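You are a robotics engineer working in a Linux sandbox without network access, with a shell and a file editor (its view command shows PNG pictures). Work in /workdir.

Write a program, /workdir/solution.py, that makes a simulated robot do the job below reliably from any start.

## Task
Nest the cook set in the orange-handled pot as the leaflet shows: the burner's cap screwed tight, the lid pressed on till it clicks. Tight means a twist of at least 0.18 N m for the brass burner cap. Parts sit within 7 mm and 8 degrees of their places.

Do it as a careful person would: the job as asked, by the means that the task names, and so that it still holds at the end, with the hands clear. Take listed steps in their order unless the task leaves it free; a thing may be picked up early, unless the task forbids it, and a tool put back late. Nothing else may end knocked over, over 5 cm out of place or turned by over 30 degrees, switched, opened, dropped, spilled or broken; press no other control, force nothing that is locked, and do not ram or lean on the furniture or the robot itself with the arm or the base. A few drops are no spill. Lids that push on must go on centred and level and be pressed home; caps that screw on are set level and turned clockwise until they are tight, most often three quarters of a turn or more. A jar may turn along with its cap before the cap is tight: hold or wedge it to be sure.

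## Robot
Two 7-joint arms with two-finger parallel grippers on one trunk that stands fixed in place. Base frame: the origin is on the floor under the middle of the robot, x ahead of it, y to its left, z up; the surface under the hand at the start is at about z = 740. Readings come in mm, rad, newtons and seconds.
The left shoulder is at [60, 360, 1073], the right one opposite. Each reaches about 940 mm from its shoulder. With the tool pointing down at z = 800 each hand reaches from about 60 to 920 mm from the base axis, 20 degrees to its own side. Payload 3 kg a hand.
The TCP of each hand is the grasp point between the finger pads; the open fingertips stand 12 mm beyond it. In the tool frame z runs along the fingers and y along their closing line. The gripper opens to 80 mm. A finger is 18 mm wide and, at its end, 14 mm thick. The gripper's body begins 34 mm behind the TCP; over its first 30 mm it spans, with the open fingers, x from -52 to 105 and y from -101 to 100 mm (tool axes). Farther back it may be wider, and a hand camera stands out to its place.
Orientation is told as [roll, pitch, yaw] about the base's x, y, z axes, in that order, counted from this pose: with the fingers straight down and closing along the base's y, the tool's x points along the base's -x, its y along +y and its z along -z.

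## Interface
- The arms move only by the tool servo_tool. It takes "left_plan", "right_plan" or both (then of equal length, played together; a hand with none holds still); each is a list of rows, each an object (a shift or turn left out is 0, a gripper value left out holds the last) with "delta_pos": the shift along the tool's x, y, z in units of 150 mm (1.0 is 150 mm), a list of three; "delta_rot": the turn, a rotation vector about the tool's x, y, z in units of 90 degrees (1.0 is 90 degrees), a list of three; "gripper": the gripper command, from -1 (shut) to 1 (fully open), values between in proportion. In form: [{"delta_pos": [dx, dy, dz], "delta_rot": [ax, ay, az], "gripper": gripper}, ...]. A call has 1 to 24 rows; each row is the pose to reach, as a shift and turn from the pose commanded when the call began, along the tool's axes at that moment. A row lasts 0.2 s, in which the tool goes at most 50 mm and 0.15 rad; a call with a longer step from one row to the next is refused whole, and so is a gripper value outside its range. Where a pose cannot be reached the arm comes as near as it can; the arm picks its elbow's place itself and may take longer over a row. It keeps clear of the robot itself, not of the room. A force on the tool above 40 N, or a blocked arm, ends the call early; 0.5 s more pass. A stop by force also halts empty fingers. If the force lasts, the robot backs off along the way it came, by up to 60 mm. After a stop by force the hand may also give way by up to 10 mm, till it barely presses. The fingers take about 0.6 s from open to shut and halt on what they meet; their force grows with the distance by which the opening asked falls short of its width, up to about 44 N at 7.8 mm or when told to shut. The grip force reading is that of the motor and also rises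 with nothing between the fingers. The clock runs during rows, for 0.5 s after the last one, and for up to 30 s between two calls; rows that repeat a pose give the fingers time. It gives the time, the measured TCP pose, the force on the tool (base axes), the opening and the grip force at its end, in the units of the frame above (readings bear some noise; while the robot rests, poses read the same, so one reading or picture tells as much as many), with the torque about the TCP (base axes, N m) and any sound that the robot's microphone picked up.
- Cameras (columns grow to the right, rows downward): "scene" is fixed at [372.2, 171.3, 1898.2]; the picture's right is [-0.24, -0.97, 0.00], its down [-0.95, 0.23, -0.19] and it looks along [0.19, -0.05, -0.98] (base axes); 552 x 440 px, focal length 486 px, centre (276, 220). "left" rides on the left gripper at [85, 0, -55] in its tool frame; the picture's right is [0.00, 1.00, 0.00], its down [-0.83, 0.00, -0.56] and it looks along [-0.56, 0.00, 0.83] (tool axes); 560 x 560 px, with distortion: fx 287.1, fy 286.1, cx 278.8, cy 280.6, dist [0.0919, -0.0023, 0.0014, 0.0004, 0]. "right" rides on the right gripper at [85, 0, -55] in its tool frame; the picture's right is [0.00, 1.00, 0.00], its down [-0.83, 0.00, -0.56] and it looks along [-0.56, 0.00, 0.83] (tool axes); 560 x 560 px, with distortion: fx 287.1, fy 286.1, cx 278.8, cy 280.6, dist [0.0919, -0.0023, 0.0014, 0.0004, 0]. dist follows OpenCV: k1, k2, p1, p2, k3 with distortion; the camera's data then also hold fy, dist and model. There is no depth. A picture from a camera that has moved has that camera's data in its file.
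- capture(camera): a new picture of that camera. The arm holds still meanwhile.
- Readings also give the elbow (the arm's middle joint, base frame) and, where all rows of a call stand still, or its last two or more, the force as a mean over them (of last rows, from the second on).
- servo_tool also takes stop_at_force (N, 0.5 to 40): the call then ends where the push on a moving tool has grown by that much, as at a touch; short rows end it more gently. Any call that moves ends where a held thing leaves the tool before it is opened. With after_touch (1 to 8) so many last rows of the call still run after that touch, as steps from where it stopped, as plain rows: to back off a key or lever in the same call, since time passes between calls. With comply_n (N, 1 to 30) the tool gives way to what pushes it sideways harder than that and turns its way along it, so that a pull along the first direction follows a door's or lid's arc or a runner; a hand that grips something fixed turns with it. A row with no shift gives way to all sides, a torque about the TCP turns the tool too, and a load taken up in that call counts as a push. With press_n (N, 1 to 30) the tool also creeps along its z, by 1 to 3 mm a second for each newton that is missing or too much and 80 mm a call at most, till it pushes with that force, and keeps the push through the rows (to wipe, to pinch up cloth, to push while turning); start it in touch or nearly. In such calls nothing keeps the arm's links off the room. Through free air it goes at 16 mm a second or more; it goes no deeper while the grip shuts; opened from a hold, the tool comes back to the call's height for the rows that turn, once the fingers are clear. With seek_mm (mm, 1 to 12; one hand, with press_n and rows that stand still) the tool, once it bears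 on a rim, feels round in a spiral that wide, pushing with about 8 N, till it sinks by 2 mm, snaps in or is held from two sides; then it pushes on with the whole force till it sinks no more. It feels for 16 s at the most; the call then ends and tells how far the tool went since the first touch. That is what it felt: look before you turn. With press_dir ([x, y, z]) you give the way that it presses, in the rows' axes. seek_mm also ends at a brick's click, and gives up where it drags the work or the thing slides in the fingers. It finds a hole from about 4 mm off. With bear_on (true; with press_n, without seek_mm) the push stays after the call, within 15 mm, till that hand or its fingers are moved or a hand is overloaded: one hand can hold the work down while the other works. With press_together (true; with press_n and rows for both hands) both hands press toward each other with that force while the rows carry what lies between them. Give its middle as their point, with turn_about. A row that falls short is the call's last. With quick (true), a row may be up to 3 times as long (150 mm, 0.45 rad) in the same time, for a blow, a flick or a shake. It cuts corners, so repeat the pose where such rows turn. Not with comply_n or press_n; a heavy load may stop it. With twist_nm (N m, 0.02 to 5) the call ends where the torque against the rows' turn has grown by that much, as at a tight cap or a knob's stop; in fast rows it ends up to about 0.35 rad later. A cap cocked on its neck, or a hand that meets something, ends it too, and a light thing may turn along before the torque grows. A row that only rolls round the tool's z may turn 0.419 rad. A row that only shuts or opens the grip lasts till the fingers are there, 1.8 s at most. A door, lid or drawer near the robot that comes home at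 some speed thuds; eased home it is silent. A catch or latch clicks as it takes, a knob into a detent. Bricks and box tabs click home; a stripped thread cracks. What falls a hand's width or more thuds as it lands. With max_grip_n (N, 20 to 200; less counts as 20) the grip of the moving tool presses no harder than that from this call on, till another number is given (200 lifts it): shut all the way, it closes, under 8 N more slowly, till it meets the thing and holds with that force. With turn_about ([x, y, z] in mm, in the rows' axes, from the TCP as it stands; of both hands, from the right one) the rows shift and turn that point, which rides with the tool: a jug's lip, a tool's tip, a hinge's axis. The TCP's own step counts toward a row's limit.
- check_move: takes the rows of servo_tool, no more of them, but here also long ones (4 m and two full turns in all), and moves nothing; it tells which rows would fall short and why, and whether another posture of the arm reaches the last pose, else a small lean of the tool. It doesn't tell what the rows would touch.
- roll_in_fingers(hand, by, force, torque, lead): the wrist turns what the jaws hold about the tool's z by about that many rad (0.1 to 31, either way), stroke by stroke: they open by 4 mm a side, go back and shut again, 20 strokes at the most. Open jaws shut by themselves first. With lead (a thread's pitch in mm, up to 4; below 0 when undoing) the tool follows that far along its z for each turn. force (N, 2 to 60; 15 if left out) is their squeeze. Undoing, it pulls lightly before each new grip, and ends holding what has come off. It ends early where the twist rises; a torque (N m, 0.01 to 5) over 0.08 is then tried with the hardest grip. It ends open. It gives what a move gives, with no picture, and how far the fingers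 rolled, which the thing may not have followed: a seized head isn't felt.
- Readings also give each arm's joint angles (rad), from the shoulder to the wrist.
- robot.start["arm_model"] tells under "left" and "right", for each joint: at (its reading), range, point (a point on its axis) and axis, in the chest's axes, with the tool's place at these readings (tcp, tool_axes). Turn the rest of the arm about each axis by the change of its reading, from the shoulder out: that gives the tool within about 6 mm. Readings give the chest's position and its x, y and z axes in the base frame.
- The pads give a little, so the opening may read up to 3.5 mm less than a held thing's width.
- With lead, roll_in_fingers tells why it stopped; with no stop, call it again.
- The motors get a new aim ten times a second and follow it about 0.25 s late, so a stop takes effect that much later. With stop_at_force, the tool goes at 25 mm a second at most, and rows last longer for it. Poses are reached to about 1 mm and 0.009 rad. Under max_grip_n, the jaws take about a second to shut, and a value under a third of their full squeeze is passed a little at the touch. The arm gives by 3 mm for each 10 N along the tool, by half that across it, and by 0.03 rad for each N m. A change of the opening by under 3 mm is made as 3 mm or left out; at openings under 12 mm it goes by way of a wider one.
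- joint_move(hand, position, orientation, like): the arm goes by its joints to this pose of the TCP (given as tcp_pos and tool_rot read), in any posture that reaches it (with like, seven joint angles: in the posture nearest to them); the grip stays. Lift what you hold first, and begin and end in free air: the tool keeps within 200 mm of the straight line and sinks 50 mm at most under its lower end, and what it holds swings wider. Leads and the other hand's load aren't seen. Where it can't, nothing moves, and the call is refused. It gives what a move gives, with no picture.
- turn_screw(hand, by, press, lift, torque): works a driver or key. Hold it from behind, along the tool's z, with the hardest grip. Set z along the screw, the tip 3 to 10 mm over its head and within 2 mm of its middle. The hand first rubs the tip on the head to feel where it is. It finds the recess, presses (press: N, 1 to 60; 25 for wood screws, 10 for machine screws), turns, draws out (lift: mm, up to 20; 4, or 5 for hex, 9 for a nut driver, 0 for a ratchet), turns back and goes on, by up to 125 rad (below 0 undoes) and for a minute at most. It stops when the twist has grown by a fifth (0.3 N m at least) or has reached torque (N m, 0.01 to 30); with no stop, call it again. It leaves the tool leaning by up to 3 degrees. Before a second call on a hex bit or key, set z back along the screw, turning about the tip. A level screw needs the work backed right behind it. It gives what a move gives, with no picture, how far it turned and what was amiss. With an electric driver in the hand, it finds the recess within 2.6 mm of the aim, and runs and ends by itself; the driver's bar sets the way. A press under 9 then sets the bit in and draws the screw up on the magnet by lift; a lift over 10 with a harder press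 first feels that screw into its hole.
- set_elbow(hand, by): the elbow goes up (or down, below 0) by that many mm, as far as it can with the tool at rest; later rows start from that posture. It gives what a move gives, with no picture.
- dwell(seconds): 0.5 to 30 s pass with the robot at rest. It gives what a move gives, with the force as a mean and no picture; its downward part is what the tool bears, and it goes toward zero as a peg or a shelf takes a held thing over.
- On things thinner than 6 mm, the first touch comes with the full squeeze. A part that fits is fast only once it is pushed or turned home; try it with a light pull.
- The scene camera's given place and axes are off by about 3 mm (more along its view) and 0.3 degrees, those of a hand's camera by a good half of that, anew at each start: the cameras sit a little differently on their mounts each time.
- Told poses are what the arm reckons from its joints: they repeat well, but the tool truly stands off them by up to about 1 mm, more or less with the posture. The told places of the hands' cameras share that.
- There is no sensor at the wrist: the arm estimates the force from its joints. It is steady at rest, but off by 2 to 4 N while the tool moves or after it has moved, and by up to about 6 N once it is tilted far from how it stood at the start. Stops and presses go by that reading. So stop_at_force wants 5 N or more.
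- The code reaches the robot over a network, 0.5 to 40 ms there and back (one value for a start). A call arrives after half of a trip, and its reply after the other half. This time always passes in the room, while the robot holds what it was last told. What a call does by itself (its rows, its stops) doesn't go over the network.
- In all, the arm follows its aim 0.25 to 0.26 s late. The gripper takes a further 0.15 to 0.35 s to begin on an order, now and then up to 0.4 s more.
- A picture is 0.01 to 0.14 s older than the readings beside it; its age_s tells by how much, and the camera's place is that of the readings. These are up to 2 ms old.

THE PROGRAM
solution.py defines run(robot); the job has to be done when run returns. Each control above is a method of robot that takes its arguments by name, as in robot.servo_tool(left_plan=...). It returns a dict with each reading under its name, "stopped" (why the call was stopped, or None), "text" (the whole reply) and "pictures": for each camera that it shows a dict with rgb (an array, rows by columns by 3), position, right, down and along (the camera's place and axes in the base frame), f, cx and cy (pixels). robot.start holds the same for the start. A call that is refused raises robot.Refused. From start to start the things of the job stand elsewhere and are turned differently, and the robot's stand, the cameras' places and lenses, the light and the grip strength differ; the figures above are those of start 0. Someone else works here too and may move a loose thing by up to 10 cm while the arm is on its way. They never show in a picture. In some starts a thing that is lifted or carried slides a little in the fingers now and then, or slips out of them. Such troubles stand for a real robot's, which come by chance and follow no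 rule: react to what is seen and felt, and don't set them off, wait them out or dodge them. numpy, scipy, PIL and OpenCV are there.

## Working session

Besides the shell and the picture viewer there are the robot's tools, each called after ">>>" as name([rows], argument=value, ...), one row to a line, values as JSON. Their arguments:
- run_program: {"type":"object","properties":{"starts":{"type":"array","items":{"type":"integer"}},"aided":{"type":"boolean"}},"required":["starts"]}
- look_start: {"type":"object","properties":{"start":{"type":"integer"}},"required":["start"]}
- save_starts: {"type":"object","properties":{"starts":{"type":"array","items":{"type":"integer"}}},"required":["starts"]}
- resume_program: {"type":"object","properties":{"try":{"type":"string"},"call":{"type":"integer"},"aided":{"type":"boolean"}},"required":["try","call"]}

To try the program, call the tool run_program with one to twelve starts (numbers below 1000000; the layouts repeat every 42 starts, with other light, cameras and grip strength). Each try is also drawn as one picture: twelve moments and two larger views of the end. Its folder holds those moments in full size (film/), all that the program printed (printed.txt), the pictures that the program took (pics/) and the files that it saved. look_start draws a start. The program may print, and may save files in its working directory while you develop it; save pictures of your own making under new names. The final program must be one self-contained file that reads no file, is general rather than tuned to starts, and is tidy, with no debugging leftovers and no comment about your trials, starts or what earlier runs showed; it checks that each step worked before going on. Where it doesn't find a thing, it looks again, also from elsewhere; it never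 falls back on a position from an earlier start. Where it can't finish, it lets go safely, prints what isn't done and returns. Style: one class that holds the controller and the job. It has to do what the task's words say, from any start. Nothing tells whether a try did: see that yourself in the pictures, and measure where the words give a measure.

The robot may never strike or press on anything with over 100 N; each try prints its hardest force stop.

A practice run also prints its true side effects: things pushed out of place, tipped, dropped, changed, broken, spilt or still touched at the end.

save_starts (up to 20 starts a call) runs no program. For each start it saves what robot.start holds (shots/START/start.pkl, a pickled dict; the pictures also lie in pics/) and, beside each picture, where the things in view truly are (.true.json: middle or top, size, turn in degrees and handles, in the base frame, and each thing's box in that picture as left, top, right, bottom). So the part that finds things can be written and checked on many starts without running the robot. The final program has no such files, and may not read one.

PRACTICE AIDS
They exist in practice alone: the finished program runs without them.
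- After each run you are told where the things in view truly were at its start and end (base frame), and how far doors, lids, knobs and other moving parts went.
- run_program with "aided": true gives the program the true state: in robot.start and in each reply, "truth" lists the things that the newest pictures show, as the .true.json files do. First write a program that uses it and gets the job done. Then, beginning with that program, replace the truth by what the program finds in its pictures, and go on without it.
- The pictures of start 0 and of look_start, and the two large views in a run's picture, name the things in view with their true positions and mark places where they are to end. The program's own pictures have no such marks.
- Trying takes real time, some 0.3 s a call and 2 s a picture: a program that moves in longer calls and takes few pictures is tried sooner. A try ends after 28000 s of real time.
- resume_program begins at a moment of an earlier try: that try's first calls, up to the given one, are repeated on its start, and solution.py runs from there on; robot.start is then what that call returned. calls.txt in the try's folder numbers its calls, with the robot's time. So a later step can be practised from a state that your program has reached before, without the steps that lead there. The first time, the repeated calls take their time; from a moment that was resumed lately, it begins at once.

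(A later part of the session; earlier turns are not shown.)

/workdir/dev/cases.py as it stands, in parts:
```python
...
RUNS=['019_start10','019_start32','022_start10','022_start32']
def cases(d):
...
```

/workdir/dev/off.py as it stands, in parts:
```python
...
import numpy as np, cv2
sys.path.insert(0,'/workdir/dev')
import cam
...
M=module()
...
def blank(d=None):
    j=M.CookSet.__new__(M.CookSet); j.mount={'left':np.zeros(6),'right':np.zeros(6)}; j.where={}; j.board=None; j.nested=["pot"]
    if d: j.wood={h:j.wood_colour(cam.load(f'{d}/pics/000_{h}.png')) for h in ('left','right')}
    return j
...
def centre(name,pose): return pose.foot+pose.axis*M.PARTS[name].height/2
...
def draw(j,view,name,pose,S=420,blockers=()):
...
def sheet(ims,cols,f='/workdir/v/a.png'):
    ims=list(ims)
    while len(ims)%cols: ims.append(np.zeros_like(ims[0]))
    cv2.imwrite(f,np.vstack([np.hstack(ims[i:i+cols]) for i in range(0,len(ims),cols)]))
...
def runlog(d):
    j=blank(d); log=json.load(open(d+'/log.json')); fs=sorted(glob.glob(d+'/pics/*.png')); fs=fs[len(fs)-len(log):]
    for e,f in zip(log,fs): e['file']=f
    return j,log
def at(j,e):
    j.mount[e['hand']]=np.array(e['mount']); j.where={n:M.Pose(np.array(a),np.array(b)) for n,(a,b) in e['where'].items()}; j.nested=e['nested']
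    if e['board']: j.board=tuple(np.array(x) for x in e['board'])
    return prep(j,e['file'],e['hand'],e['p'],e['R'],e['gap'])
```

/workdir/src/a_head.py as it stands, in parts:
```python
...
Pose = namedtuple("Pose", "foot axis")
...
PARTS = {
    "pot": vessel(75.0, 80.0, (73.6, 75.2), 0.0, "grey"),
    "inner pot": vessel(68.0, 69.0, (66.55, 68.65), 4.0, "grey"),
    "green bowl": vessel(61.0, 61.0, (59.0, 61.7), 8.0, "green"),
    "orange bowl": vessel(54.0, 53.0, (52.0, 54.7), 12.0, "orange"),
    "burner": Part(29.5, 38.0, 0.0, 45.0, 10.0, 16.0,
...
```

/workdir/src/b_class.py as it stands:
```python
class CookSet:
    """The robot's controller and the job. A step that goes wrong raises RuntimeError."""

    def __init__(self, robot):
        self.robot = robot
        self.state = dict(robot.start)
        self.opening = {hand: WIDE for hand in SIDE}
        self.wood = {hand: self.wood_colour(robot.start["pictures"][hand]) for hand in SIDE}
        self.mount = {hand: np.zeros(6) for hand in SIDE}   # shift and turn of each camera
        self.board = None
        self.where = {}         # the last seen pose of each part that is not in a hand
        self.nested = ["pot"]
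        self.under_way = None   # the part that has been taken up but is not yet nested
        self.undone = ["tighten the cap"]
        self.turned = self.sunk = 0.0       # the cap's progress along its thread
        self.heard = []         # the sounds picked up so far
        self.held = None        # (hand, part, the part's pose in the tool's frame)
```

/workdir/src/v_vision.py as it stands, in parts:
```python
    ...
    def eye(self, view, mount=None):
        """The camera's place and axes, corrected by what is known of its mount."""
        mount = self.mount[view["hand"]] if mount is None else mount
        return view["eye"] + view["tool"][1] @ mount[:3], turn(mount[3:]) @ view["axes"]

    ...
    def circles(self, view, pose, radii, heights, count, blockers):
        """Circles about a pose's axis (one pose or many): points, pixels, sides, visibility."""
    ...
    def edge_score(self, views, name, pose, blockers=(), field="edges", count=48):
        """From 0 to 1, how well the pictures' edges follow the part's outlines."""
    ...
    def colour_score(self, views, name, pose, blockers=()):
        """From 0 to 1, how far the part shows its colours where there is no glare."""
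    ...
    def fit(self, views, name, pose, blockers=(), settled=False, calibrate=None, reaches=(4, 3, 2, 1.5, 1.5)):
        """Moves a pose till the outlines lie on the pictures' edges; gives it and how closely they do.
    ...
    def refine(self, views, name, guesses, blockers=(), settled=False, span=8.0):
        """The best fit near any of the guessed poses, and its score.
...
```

View /workdir/runs/026_start15/film.png

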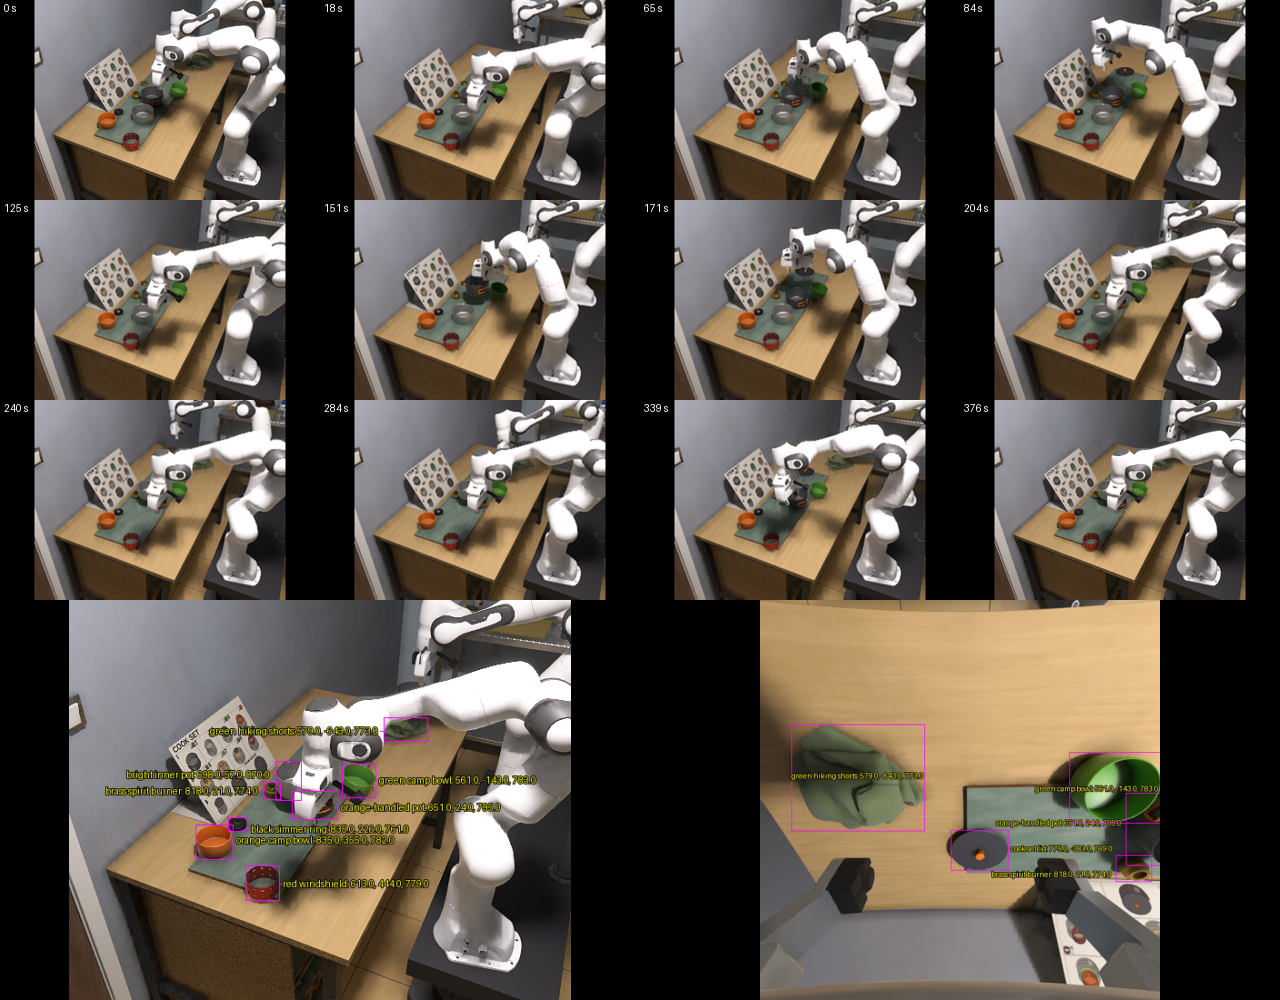

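```bash
cd /workdir; sed -n 1,12p runs/026_start1/printed.txt | cut -c1-200; grep -n "" runs/026_start1/printed.txt | sed -n '45,95p' | cut -c1-200; echo; grep -B8 -A6 "did not get round the ring" runs/026_start6/printed.txt | cut -c1-200; grep -B3 -A4 "do not agree" runs/026_start3/printed.txt | cut -c1-200
```

```text
[18 26s] survey {'pot': '[625.5  63.  755. ] t0.0', 'inner pot': '[569.7 251.2 755. ] t0.0', 'green bowl': '[ 606.2 -125.1  755. ] t0.0', 'orange bowl': '[817.9 386.5 755. ] t0.0', 'burner': '[813.1 1
[23 60s]  locate pot [622.   62.4 755. ] t0.0 off 2.5 sc 0.66 err [-3.5 -0.3  0. ] T0
Trouble: the views of the pot do not agree
[47 99s] survey {'pot': '[625.6  63.  755. ] t0.0', 'inner pot': '[569.8 251.2 755. ] t0.0', 'green bowl': '[ 606.5 -122.8  755. ] t0.0', 'orange bowl': '[818.1 386.2 755. ] t0.0', 'burner': '[813.2 1
[50 128s]  locate pot [623.6  63.6 755. ] t0.0 off 2.1 sc 0.79 err [-1.9  0.9  0. ] T0
[56 138s] calib left [-0.3 -1.  -0.7] [-0.1  0.5  0.2] [624.3  62.7 755. ] t0.0 err [-1.2  0.   0. ] T0
[66 160s] calib right [-0.6  0.1  1.3] [-0.3 -0.2 -0.2] [625.6  61.7 755. ] t0.0 err [ 0.1 -1.   0. ] T0
[66 160s] GRIP inner pot left yaw -1.07 side -1 slant 0.00 True 0.3
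[70 171s]  locate inner pot [571.  250.3 755. ] t0.0 off 1.5 sc 0.68 err [ 2.   0.3 -0.5] T0
[72 172s]  locate inner pot [570.7 250.3 755. ] t0.0 off 0.3 sc 0.70 err [ 1.7  0.3 -0.5] T0
[78 183s]  load inner pot was [-0.2 66.4 71.5] t0.1 now [-2.5 67.7 73. ] t0.4 sc 0.71 gap 2.5 err [ 2.7 -0.1 -0.1] T1
[78 183s]  nest pot(0.0,0.0|0.76) 
45:[162 330s]  nest inn(-1.2,-0.8|0.95) gre(-1.0,-0.4|0.92) ora(0.0,-0.1|0.92) bur(0.8,-0.2|0.90) TRUE inn(-2,-1) gre(-2,-1) ora(-1,-1) bur(-0,-1)
46:[162 330s] GRIP cap right yaw 0.96 side 1 slant 0.00 True 0.7
47:[165 340s]  locate cap [ 816.2 -165.9  755. ] t0.0 off 1.0 sc 0.85 err [ 1.2 -0.9  0.5] T0
48:[167 341s]  locate cap [ 815.3 -166.3  755. ] t0.0 off 1.0 sc 0.87 err [ 0.3 -1.3  0.5] T0
49:[173 353s]  load cap was [-0.3  0.2 16. ] t0.3 now [-0.3 -0.5 16.1] t1.1 sc 0.80 gap 53.3 err [ 0.8 -1.5 -0.1] T0
50:[173 353s]  nest pot(0.0,0.0|0.74) bur(0.4,-0.5|0.93) 
51:[176 361s]  release over aim [ 0.5 -0.1  0.1] F [ 1.8 -1.6  2.1] gap 53.3 grip 43.0
52:[181 366s] SEAT cap True sc 0.81 err [ 0.9 -1.  -0.5] T0
53:[191 390s]   stroke ['0.9', '0.7', '0.6'] [627.2  60.3 818.2] F [1.5 0.2 8.1]
54:[204 422s]   stroke ['0.7', '0.5', '0.8'] [627.2  59.9 816. ] F [ 1.1 -1.   7.7]
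55:[216 452s]   stroke ['0.6', '0.5', '0.8'] [626.9  59.7 814.3] F [-0.6 -2.   6.3]
56:Trouble: the fingers did not get round the cap
57:[243 502s] survey {'pot': '[625.9  61.3 755. ] t0.0', 'ring': '[807.7 215.5 755. ] t0.0', 'windshield': '[562.8 436.6 751.9] t16.5', 'lid': '[ 733.1 -381.6  755. ] t0.0'}
58:Trouble: the fingers did not get round the cap
59:[265 549s] survey {'pot': '[626.4  61.7 755. ] t0.0', 'ring': '[807.8 215.8 755. ] t0.0', 'windshield': '[563.  437.4 751.6] t16.6', 'lid': '[ 733.3 -381.7  755. ] t0.0'}
60:Trouble: the fingers did not get round the cap
61:[287 594s] survey {'pot': '[626.1  62.  755. ] t0.0', 'ring': '[807.8 216.  755. ] t0.0', 'windshield': '[563.2 437.8 751.8] t16.7', 'lid': '[ 733.2 -381.7  755. ] t0.0'}
62:Trouble: the fingers did not get round the cap
63:[309 640s] survey {'pot': '[626.3  61.9 755. ] t0.0', 'ring': '[807.7 215.7 755. ] t0.0', 'windshield': '[563.2 437.2 751.9] t16.9', 'lid': '[ 733.2 -381.7  755. ] t0.0'}
64:[318 671s]   stroke ['0.4', '0.1'] [627.8  59.9 815.2] F [-1.6  1.   9.6]
65:[331 700s]   stroke ['0.4', 'False@16N', 'False@18N', 'True@17N'] [627.5  60.9 816.2] F [-1.5  3.  -0.2]
66:[336 704s]  locate pot [624.6  63.  755. ] t0.0 off 2.0 sc 0.82 err [-0.9  0.3  0. ] T0
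67:[336 704s]  nest inn(-0.9,0.0|0.95) gre(-0.9,1.6|0.91) ora(3.0,2.0|0.92) cap(3.3,-1.5|0.82) TRUE inn(-2,0) gre(-2,1) ora(2,1) bur(3,-2) cap(3,-2)
68:[336 704s]  NUDGE orange bowl
69:[344 715s]  locate pot [626.2  63.3 755. ] t0.0 off 1.6 sc 0.87 err [0.7 0.7 0. ] T0
70:[344 715s]  nest inn(-1.7,-0.4|0.95) gre(-1.3,1.0|0.91) ora(2.5,1.4|0.93) cap(3.2,-1.7|0.80) TRUE inn(-2,0) gre(-2,1) ora(2,1) bur(3,-2) cap(3,-2)
71:[344 715s]  NUDGE orange bowl
72:[352 726s]  nest inn(-1.7,-0.4|0.95) gre(-1.3,0.9|0.92) ora(2.1,1.2|0.93) cap(2.9,-1.9|0.82) TRUE inn(-2,0) gre(-2,1) ora(2,1) bur(2,-2) cap(2,-2)
73:[352 726s]  NUDGE orange bowl
74:[360 736s]  nest inn(-1.7,-0.4|0.95) gre(-1.3,0.9|0.91) ora(2.2,1.2|0.93) cap(2.9,-1.9|0.84) TRUE inn(-2,0) gre(-2,1) ora(2,1) bur(2,-2) cap(2,-2)
75:[360 736s]  NUDGE orange bowl
76:[368 746s]  nest inn(-1.7,-0.5|0.95) gre(-1.3,1.0|0.93) ora(1.8,0.8|0.93) cap(2.5,-2.4|0.83) TRUE inn(-2,-1) gre(-2,1) ora(1,1) bur(2,-3) cap(2,-3)
77:[368 746s]  SLIDE cap
78:[379 761s]  nest inn(-1.8,-0.4|0.95) gre(-1.4,1.0|0.90) ora(1.7,0.9|0.93) cap(1.2,0.7|0.76) TRUE inn(-2,0) gre(-2,1) ora(1,1) bur(1,0) cap(1,0)
79:[379 761s] CAPTURN 795.0
80:[379 761s] GRIP ring left yaw -1.05 side 1 slant 0.00 True 0.4
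81:[381 765s]  locate ring [808.  215.6 755. ] t0.0 off 0.3 sc 0.86 err [1.  0.6 0. ] T0
82:[383 766s]  locate ring [807.9 215.7 755. ] t0.0 off 0.1 sc 0.82 err [0.9 0.7 0. ] T0
83:[389 778s]  load ring was [-0.1 -0.4 16.1] t0.1 now [ 0.3  1.4 15.8] t0.2 sc 0.79 gap 60.5 err [ 1.5  1.  -0.3] T0
84:[389 778s]  nest pot(0.0,0.0|0.83) cap(0.7,1.1|0.75) 
85:[392 785s]  release over aim [1.1 0.1 0. ] F [-1.4  2.2 -1. ] gap 60.5 grip 42.9
86:[397 790s] SEAT ring True sc 0.88 err [1.3 0.3 0. ] T0
87:[399 792s]  nest inn(-1.8,-0.5|0.95) gre(-1.4,0.8|0.91) ora(1.8,0.6|0.92) rin(1.9,0.3|0.89) TRUE inn(-2,-1) gre(-2,1) ora(1,1) bur(1,0) cap(1,0) rin(2,0)
88:[399 792s] GRIP windshield left yaw -0.71 side -1 slant 0.00 True 0.3
89:[401 796s]  locate windshield [562.8 438.8 753.5] t16.6 off 2.3 sc 0.89 err [ 0.9  0.4 -0.5] T18
90:[403 798s]  locate windshield [562.9 438.9 754. ] t17.0 off 0.5 sc 0.89 err [ 0.9  0.5 -0.1] T18
91:[409 810s]  load windshield was [ 0.5 45.1 50.3] t0.1 now [-1.9 45.6 49.7] t1.8 sc 0.77 gap 1.9 err [ 1.5 -0.6  0.1] T1
92:[409 810s]  nest pot(0.0,0.0|0.88) ora(1.5,1.2|0.91) 
93:[412 817s]  release over aim [ 0.4 -0.5 22.4] F [ 0.5  2.2 -1.2] gap 1.9 grip 42.7
94:[416 822s] SEAT windshield True sc 0.90 err [ 2.5 -0.3  0. ] T0
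95:[418 823s]  nest inn(-1.7,-0.5|0.95) gre(-1.3,0.8|0.91) ora(1.8,0.6|0.94) win(2.4,-0.3|0.90) rin(1.9,0.4|0.89) TRUE inn(-2,-1) gre(-2,1) ora(1,1) bur(1,0) cap(1,0) rin(2,0) win(2,0)

[259 503s]  locate ring [808.9 173.5 755. ] t0.0 off 1.8 sc 0.86 err [-1.1 -0.5  0. ] T0
[261 504s]  locate ring [809.1 173.4 755. ] t0.0 off 0.1 sc 0.84 err [-0.9 -0.6  0. ] T0
[267 516s]  load ring was [ 0.2 -0.2 15.7] t0.3 now [ 0.1 -1.  16.9] t0.4 sc 0.78 gap 60.5 err [-0.9  0.3 -1.2] T0
[267 516s]  nest pot(0.0,0.0|0.78) cap(-1.4,0.3|0.79) 
[270 523s]  release over aim [ 0.1 -0.6 -0.7] F [ 0.9 -0.1  1.6] gap 60.5 grip 39.9
[275 528s] SEAT ring True sc 0.88 err [-0.9 -0.1  0. ] T0
[277 530s]  nest inn(-2.0,0.4|0.92) gre(-1.9,-0.2|0.93) ora(-0.0,-0.1|0.94) rin(-2.9,-0.6|0.85) TRUE inn(-2,-0) gre(-2,-0) ora(0,-0) bur(-2,-1) cap(-2,-1) rin(-3,-1)
[277 530s]  SLIDE ring
Trouble: the fingers did not get round the ring
[298 561s] survey {'windshield': '[575.3 419.2 748.5] t14.3', 'lid': '[ 772.4 -253.4  755. ] t0.0', 'pot': '[596.7 -14.  755. ] t0.0'}
[300 570s]  locate pot [598.4 -13.8 755. ] t0.0 off 1.8 sc 0.89 err [ 1.9 -1.1  0. ] T0
[300 570s]  nest inn(-1.2,0.8|0.95) gre(-1.0,0.3|0.94) ora(0.5,0.3|0.94) rin(-2.8,-0.9|0.91) TRUE inn(-2,-0) gre(-2,-0) ora(0,-0) bur(-2,-1) cap(-2,-1) rin(-3,-1)
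[300 570s]  SLIDE ring
[311 584s]  nest inn(-1.4,0.7|0.95) gre(-1.0,0.2|0.94) ora(0.4,-0.4|0.94) rin(-0.1,-0.3|0.91) TRUE inn(-2,-0) gre(-2,-0) ora(0,-1) bur(0,-1) cap(0,-1) rin(0,-0)
[311 584s] GRIP windshield left yaw -0.60 side -1 slant 0.00 True 0.3
[39 99s]  locate pot [697.2  10.5 755. ] t0.0 off 3.3 sc 0.69 err [ 0.7 -2.7  0. ] T0
[45 109s] calib left [0.1 1.  1.6] [-0.1 -0.4 -0.2] [696.6  11.3 755. ] t0.0 err [ 0.1 -1.9  0. ] T0
[49 121s]  locate pot [697.6   9.9 755. ] t0.0 off 1.7 sc 0.69 err [ 1.1 -3.3  0. ] T0
Trouble: the views of the pot do not agree
[74 161s] survey {'inner pot': '[638.9 204.6 755. ] t0.0', 'green bowl': '[ 700.1 -152.7  755. ] t0.0', 'orange bowl': '[831.9 437.6 755. ] t0.0', 'burner': '[839.8 221.  755. ] t0.0', 'cap': '[873.8 
[82 196s] calib right [0.2 0.6 1.3] [-0.2 -0.1 -0. ] [697.   10.6 755. ] t0.0 err [ 0.5 -2.6  0. ] T0
[82 196s] GRIP inner pot left yaw -1.12 side -1 slant 0.00 True 0.3
[86 207s]  locate inner pot [639.1 206.2 755. ] t0.0 off 1.5 sc 0.69 err [ 0.1 -0.8 -0.5] T0
```

```bash
cd /workdir; cat > dev/t19.py <<'EOF'
import sys; sys.path.insert(0,'/workdir/dev')
from off import *
ims=[]
for d,lo,hi in (('026_start1',23,29),('026_start3',49,55)):
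    j,log=runlog('runs/'+d)
    for e in log:
        if lo<=e['call']<=hi:
            v=at(j,e); c=np.array(e['truth']['pot'][0]); g=M.Pose(c-[0,0,40],M.UP); a,s=j.refine([v],'pot',[g],settled=True,span=4)
            print(d,e['call'],s,j.edge_score([v],'pot',a),j.colour_score([v],'pot',a),a.foot-g.foot); ims.append(draw(j,v,'pot',a,380))
for d,c in (('026_start6',376),('026_start1',429),('026_start26',316),('026_start6',458)):
    j,log=runlog('runs/'+d); e=[e for e in log if e['call']==c][0]; v=at(j,e); p,R=v['tool']
    g=M.Pose(p+R@np.array(e['held'][1]),R@np.array(e['held'][2])); a,s=j.refine([v],'lid',[g],span=6.0)
    print(d,c,s,j.edge_score([v],'lid',a),j.colour_score([v],'lid',a),a.foot-g.foot); ims.append(draw(j,v,'lid',a,380))
sheet(ims,4)
EOF
python3 dev/t19.py
```

```text
026_start1 23 0.6530608596660666 0.6530608596660666 0.9897959183673469 [-3.44 -0.33  0.  ]
026_start1 25 0.7629391821255764 0.7539231570259893 0.9897959183673469 [1.84 0.65 0.  ]
026_start1 27 0.7501126591577812 0.7501126591577812 0.9897959183673469 [1.61 0.62 0.  ]
026_start1 29 0.803353445461977 0.7944757788974092 0.9897959183673469 [ 2.15 -3.58  0.  ]
026_start3 49 0.7819284726107348 0.5730977238726722 0.9897959183673469 [-0.56 -2.38  0.  ]
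026_start3 51 0.866446688611474 0.8560232901897156 0.9897959183673469 [ 1.83 -0.31  0.  ]
026_start3 53 0.727811942428805 0.6322726633311215 0.9897959183673469 [ 1.4  -0.46  0.  ]
026_start3 55 0.8161339423847688 0.7716568256934673 0.9893617021276596 [-1.42  2.96  0.  ]
026_start6 376 0.37633501304683215 0.37633501304683215 0.9852941176470589 [-1.34 -5.52 -0.63]
026_start1 429 0.6527324463390364 0.6527324463390364 0.9861111111111112 [-0.74 -0.65 -1.18]
026_start26 316 0.6285340762781156 0.6285340762781156 0.9857142857142858 [ 0.89 -1.8  -1.56]
026_start6 458 0.6934760212144518 0.6934760212144518 0.9857142857142858 [-2.76  0.27 -1.12]
```

View /workdir/v/a.png

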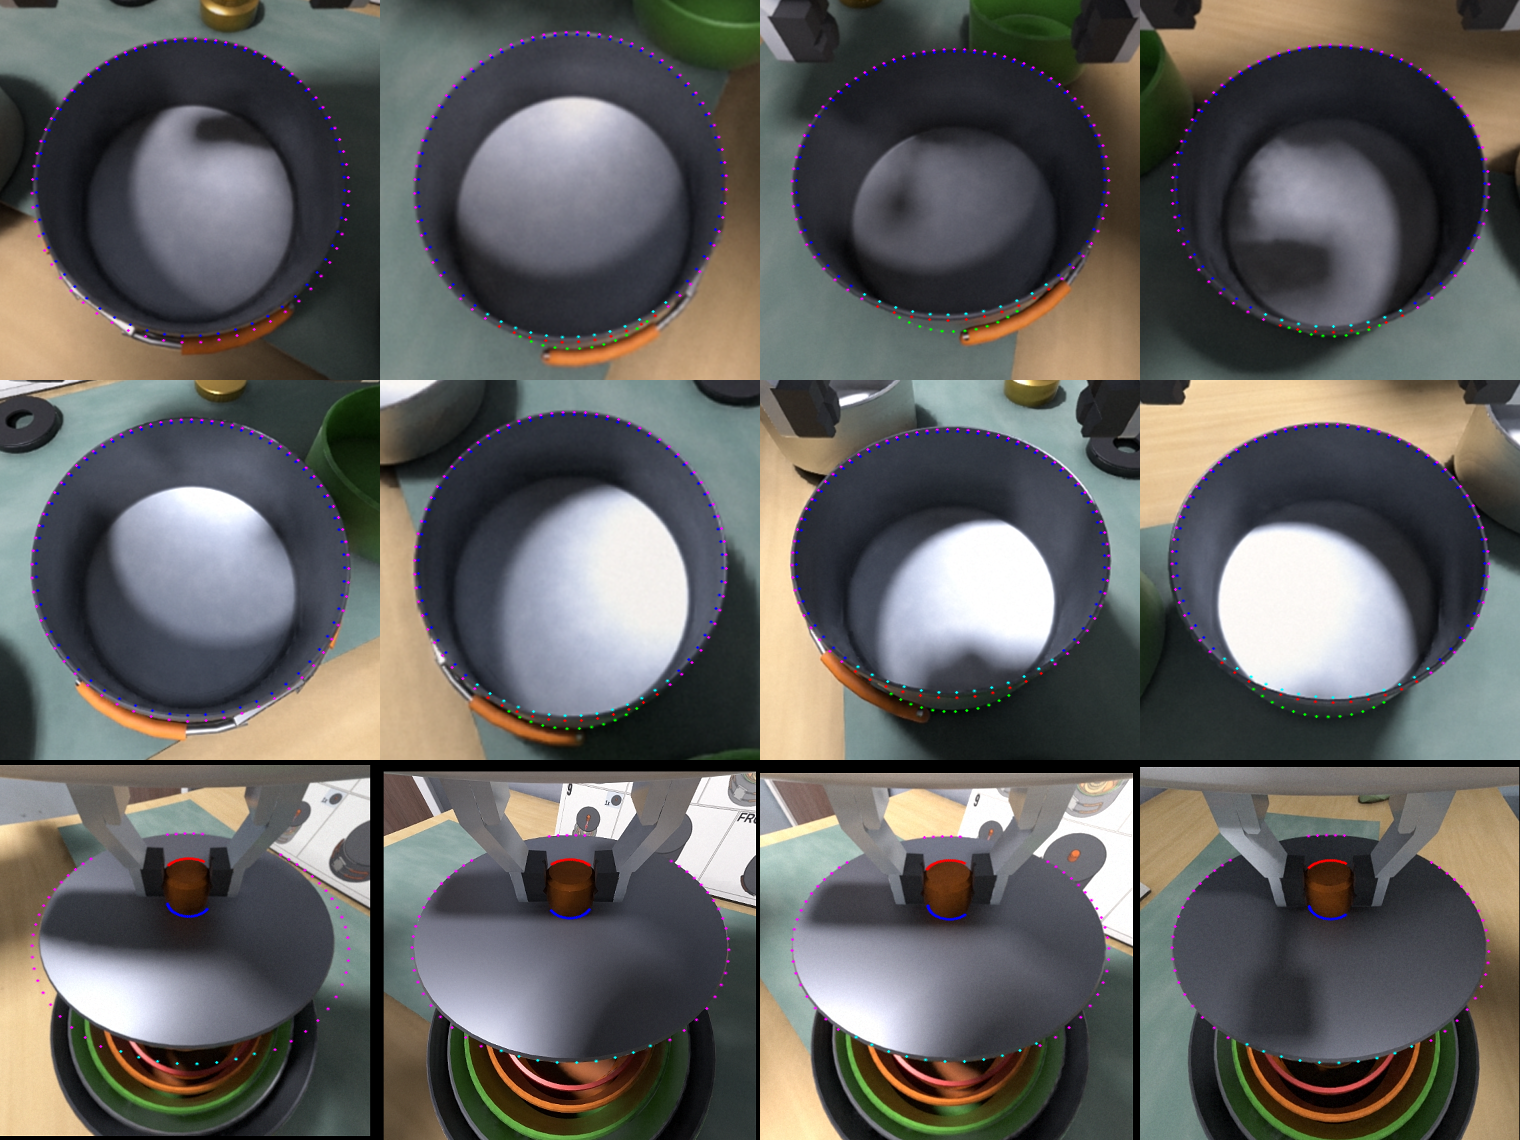

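```bash
cd /workdir; cat > dev/t20.py <<'EOF'
import sys; sys.path.insert(0,'/workdir/dev')
from cases import *
from scipy.optimize import minimize
NAME=sys.argv[1]
C=[]
for d in RUNS+['026_start%d'%s for s in (1,3,6,17,26)]:
    for j,v,e,kind,n,g,B,st,c in cases(d):
        if n==NAME and not (d=='026_start6' and e['call'] in (376,377)):
            v=dict(v); v['eye'],v['axes']=j.eye(v)
            for k in list(v):
                if k not in('eye','axes','hand','tool','focal','centre','dist','tone','free','edges','soft','rgb'): del v[k]
            C.append((kind,v,g,st,c))
j=blank(); print(len(C))
import pickle; pickle.dump(C,open('/tmp/cases_%s.pkl'%NAME,'wb'))
L=[c for c in C if c[0]=='load']
ims=[]
for kind,v,g,st,c in L[:6]:
    rs=np.arange(70,80,0.1); pts,px,f,vis=j.circles(v,g,rs,np.full(len(rs),8.5),1200,())
    im=cv2.remap(v['rgb'][:,:,::-1].copy(),px.astype(np.float32),None,cv2.INTER_CUBIC); im=(255*(im/255.)**0.7).astype(np.uint8)
    im[::10,::20]=(255,0,255); im[:3,f[50]>0]=(0,255,0); ims.append(im)
sheet(ims,1)
EOF
python3 dev/t20.py lid
```

```text
44Traceback (most recent call last):
  File "/workdir/dev/t20.py", line 14, in <module>
    import pickle; pickle.dump(C,open('/tmp/cases_%s.pkl'%NAME,'wb'))
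                   ~~~~~~~~~~~^^^^^^^^^^^^^^^^^^^^^^^^^^^^^^^^^^^^^^^
_pickle.PicklingError: Can't pickle <class 'm.Pose'>: import of module 'm' failed
```

View /workdir/v/a.png

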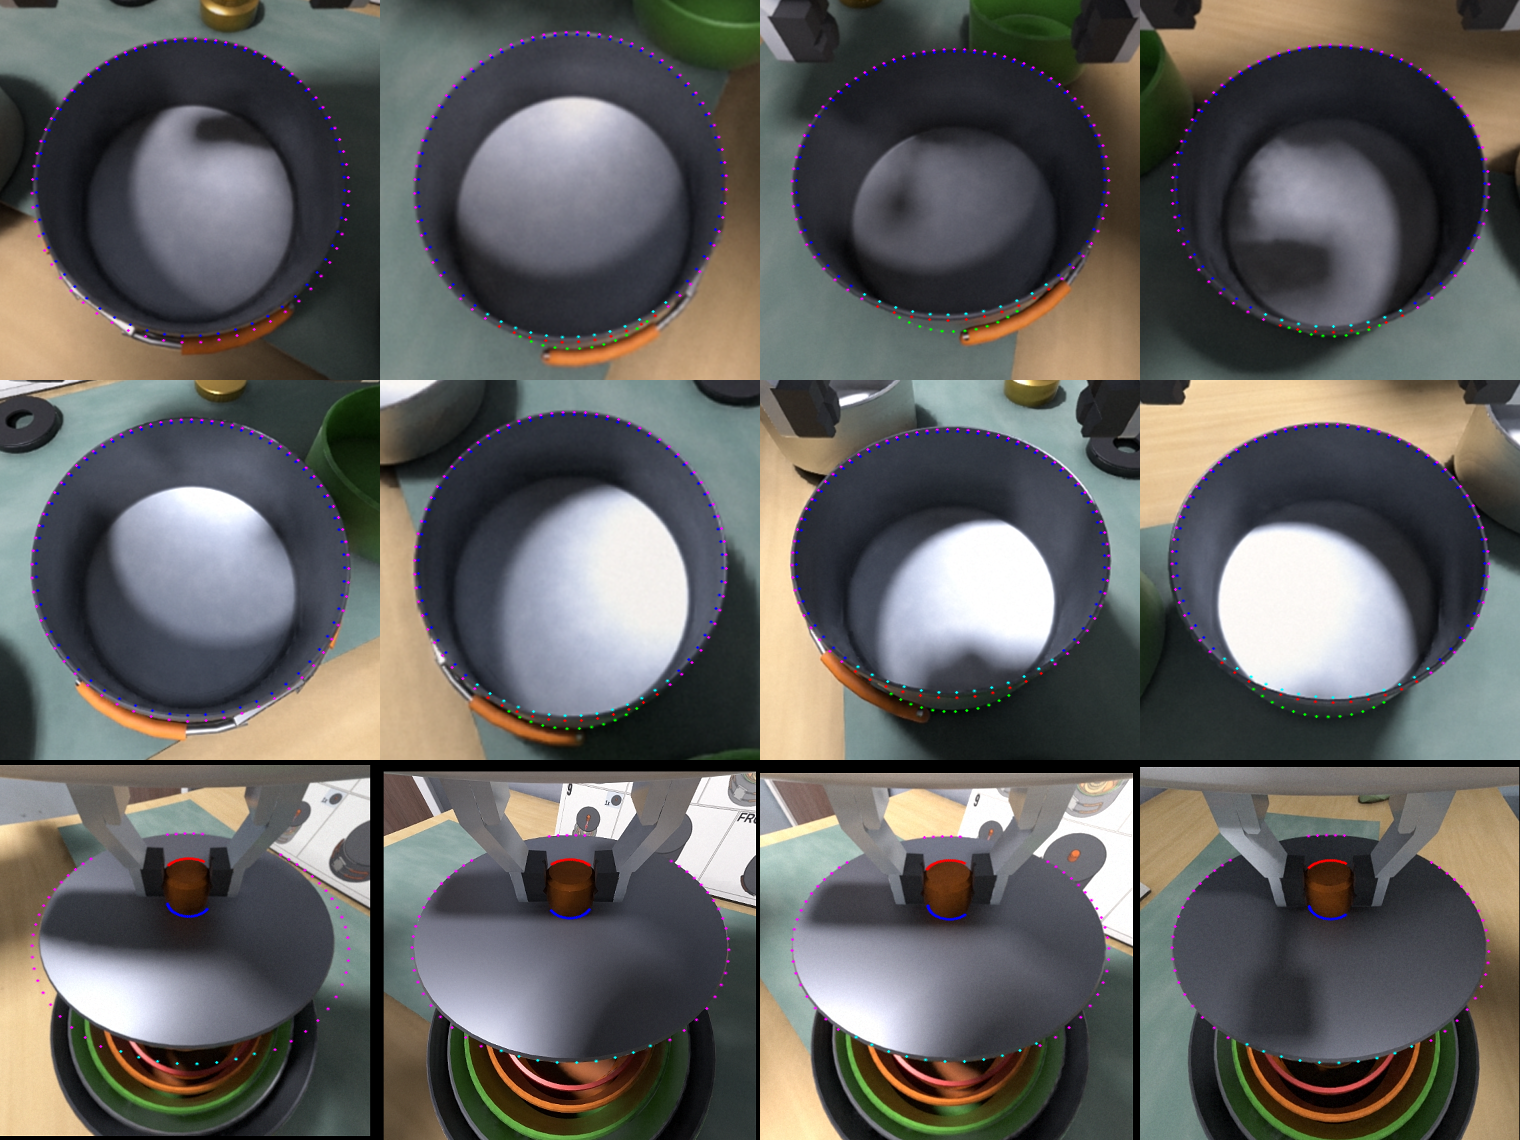

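```bash
cd /workdir; cat > dev/t20.py <<'EOF'
import sys; sys.path.insert(0,'/workdir/dev')
from cases import *
NAME=sys.argv[1]; V=eval(sys.argv[2]); C=[]
for d in RUNS+['026_start%d'%s for s in (1,3,6,17,26)]:
    for j,v,e,kind,n,g,B,st,c in cases(d):
        if n==NAME and not (d=='026_start6' and e['call'] in (376,377)):
            v=dict(v); v['eye'],v['axes']=j.eye(v); C.append((kind,v,g,st,c))
j=blank(); from off import M
ALL,NEAR,FAR=0,1,-1
for o in [M.PARTS[NAME].outlines]+V:
    M.PARTS[NAME]=M.PARTS[NAME]._replace(outlines=o); out=[]
    for K in ('loose','load','nest'):
        R=[]
        for kind,v,g,st,c in C:
            if kind!=K: continue
            p,s=j.refine([v],NAME,[g],settled=st,span=4.0); q=j.fit([v],NAME,p,settled=st,reaches=(1.5,1.5))[1]
            R.append([*((centre(NAME,p)-(centre(NAME,g) if K=='load' else c))@v['tool'][1]),s,q])
        R=np.array(R)
        if len(R): out.append('%s m%s sd%s s%.2f c%.2f'%(K,R[:,:3].mean(0).round(1),R[:,:3].std(0).round(1),R[:,3].mean(),R[:,4].mean()))
    print(o,'\n   ',' | '.join(out))
EOF
export OMP_NUM_THREADS=1; python3 dev/t20.py lid "[((a,b,-1,1.0),(c,d,1,1.0),(11.7,27.5,-1,0.7),(11.5,11.0,1,0.3)) for a,b,c,d in ((75.5,8.5,75.3,7),(75,8.5,75,7),(75,8.5,75,6),(75.5,8,75.5,6),(75.5,7.5,75.5,5.5),(76,7.5,76,5.5),(75,9.5,75,7.5),(76.3,7,76.3,5),(75.5,7,75.5,7))]"
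```

```text
((76.3, 8.5, -1, 1.0), (75.3, 7.0, 1, 1.0), (11.7, 27.5, -1, 0.7), (11.5, 11.0, 1, 0.3)) 
    loose m[-0.5 -0.7  1.3] sd[1.1 0.4 0.7] s0.86 c0.67 | load m[ 0.2 -0.7  0.5] sd[0.8 0.7 0.8] s0.75 c0.50 | nest m[-0.4 -0.4 -0. ] sd[1.1 0.6 0. ] s0.87 c0.59
((75.5, 8.5, -1, 1.0), (75.3, 7, 1, 1.0), (11.7, 27.5, -1, 0.7), (11.5, 11.0, 1, 0.3)) 
    loose m[ 0.4 -0.7 -0.1] sd[1.1 0.4 0.6] s0.86 c0.67 | load m[ 1.1 -0.7 -0.1] sd[0.5 0.6 0.9] s0.82 c0.53 | nest m[-0.2 -0.5  0. ] sd[1.  0.6 0. ] s0.88 c0.58
((75, 8.5, -1, 1.0), (75, 7, 1, 1.0), (11.7, 27.5, -1, 0.7), (11.5, 11.0, 1, 0.3)) 
    loose m[ 1.  -0.7 -1. ] sd[1.  0.4 0.7] s0.86 c0.64 | load m[ 1.2 -0.7 -0.3] sd[0.9 0.6 0.7] s0.74 c0.49 | nest m[ 0.4 -0.5  0. ] sd[1.1 0.5 0. ] s0.88 c0.54
((75, 8.5, -1, 1.0), (75, 6, 1, 1.0), (11.7, 27.5, -1, 0.7), (11.5, 11.0, 1, 0.3)) 
    loose m[ 1.  -0.7 -1. ] sd[1.  0.4 0.7] s0.86 c0.64 | load m[ 1.3 -0.8 -0.4] sd[0.5 0.6 0.7] s0.74 c0.48 | nest m[ 0.4 -0.5  0. ] sd[1.1 0.5 0. ] s0.88 c0.54
((75.5, 8, -1, 1.0), (75.5, 6, 1, 1.0), (11.7, 27.5, -1, 0.7), (11.5, 11.0, 1, 0.3)) 
    loose m[ 0.5 -0.7 -0.4] sd[1.  0.4 0.7] s0.86 c0.65 | load m[ 0.7 -0.8 -0.3] sd[0.5 0.6 0.5] s0.69 c0.47 | nest m[-0.2 -0.5  0. ] sd[1.  0.6 0. ] s0.87 c0.52
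((75.5, 7.5, -1, 1.0), (75.5, 5.5, 1, 1.0), (11.7, 27.5, -1, 0.7), (11.5, 11.0, 1, 0.3)) 
    loose m[ 0.6 -0.7 -0.6] sd[1.  0.4 0.8] s0.85 c0.62 | load m[ 0.7 -1.  -0.5] sd[0.6 0.7 0.3] s0.63 c0.45 | nest m[-0.2 -0.5 -0. ] sd[1.  0.6 0. ] s0.86 c0.49
((76, 7.5, -1, 1.0), (76, 5.5, 1, 1.0), (11.7, 27.5, -1, 0.7), (11.5, 11.0, 1, 0.3)) 
    loose m[-0.  -0.7  0.3] sd[1.  0.4 0.7] s0.85 c0.64 | load m[ 0.4 -0.7 -0.3] sd[0.6 0.7 0.5] s0.63 c0.46 | nest m[-0.7 -0.5 -0. ] sd[1.  0.6 0. ] s0.86 c0.53
((75, 9.5, -1, 1.0), (75, 7.5, 1, 1.0), (11.7, 27.5, -1, 0.7), (11.5, 11.0, 1, 0.3)) 
    loose m[ 0.6 -0.7 -0.2] sd[1.2 0.4 0.6] s0.86 c0.68 | load m[ 1.3 -0.6  0.1] sd[0.5 0.6 0.8] s0.82 c0.57 | nest m[ 0.3 -0.5  0. ] sd[1.  0.6 0. ] s0.89 c0.69
((76.3, 7, -1, 1.0), (76.3, 5, 1, 1.0), (11.7, 27.5, -1, 0.7), (11.5, 11.0, 1, 0.3)) 
    loose m[-0.1 -0.7  0.5] sd[1.1 0.4 0.7] s0.84 c0.62 | load m[ 0.1 -0.9 -0.2] sd[0.6 0.8 0.4] s0.62 c0.45 | nest m[-1.  -0.6 -0. ] sd[1.  0.6 0. ] s0.85 c0.53
((75.5, 7, -1, 1.0), (75.5, 7, 1, 1.0), (11.7, 27.5, -1, 0.7), (11.5, 11.0, 1, 0.3)) 
    loose m[ 0.7 -0.7 -0.9] sd[1.1 0.4 0.8] s0.83 c0.60 | load m[ 0.4 -0.7 -0.5] sd[0.9 0.5 0.5] s0.62 c0.45 | nest m[-0.2 -0.5 -0. ] sd[1.1 0.6 0. ] s0.84 c0.44
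```

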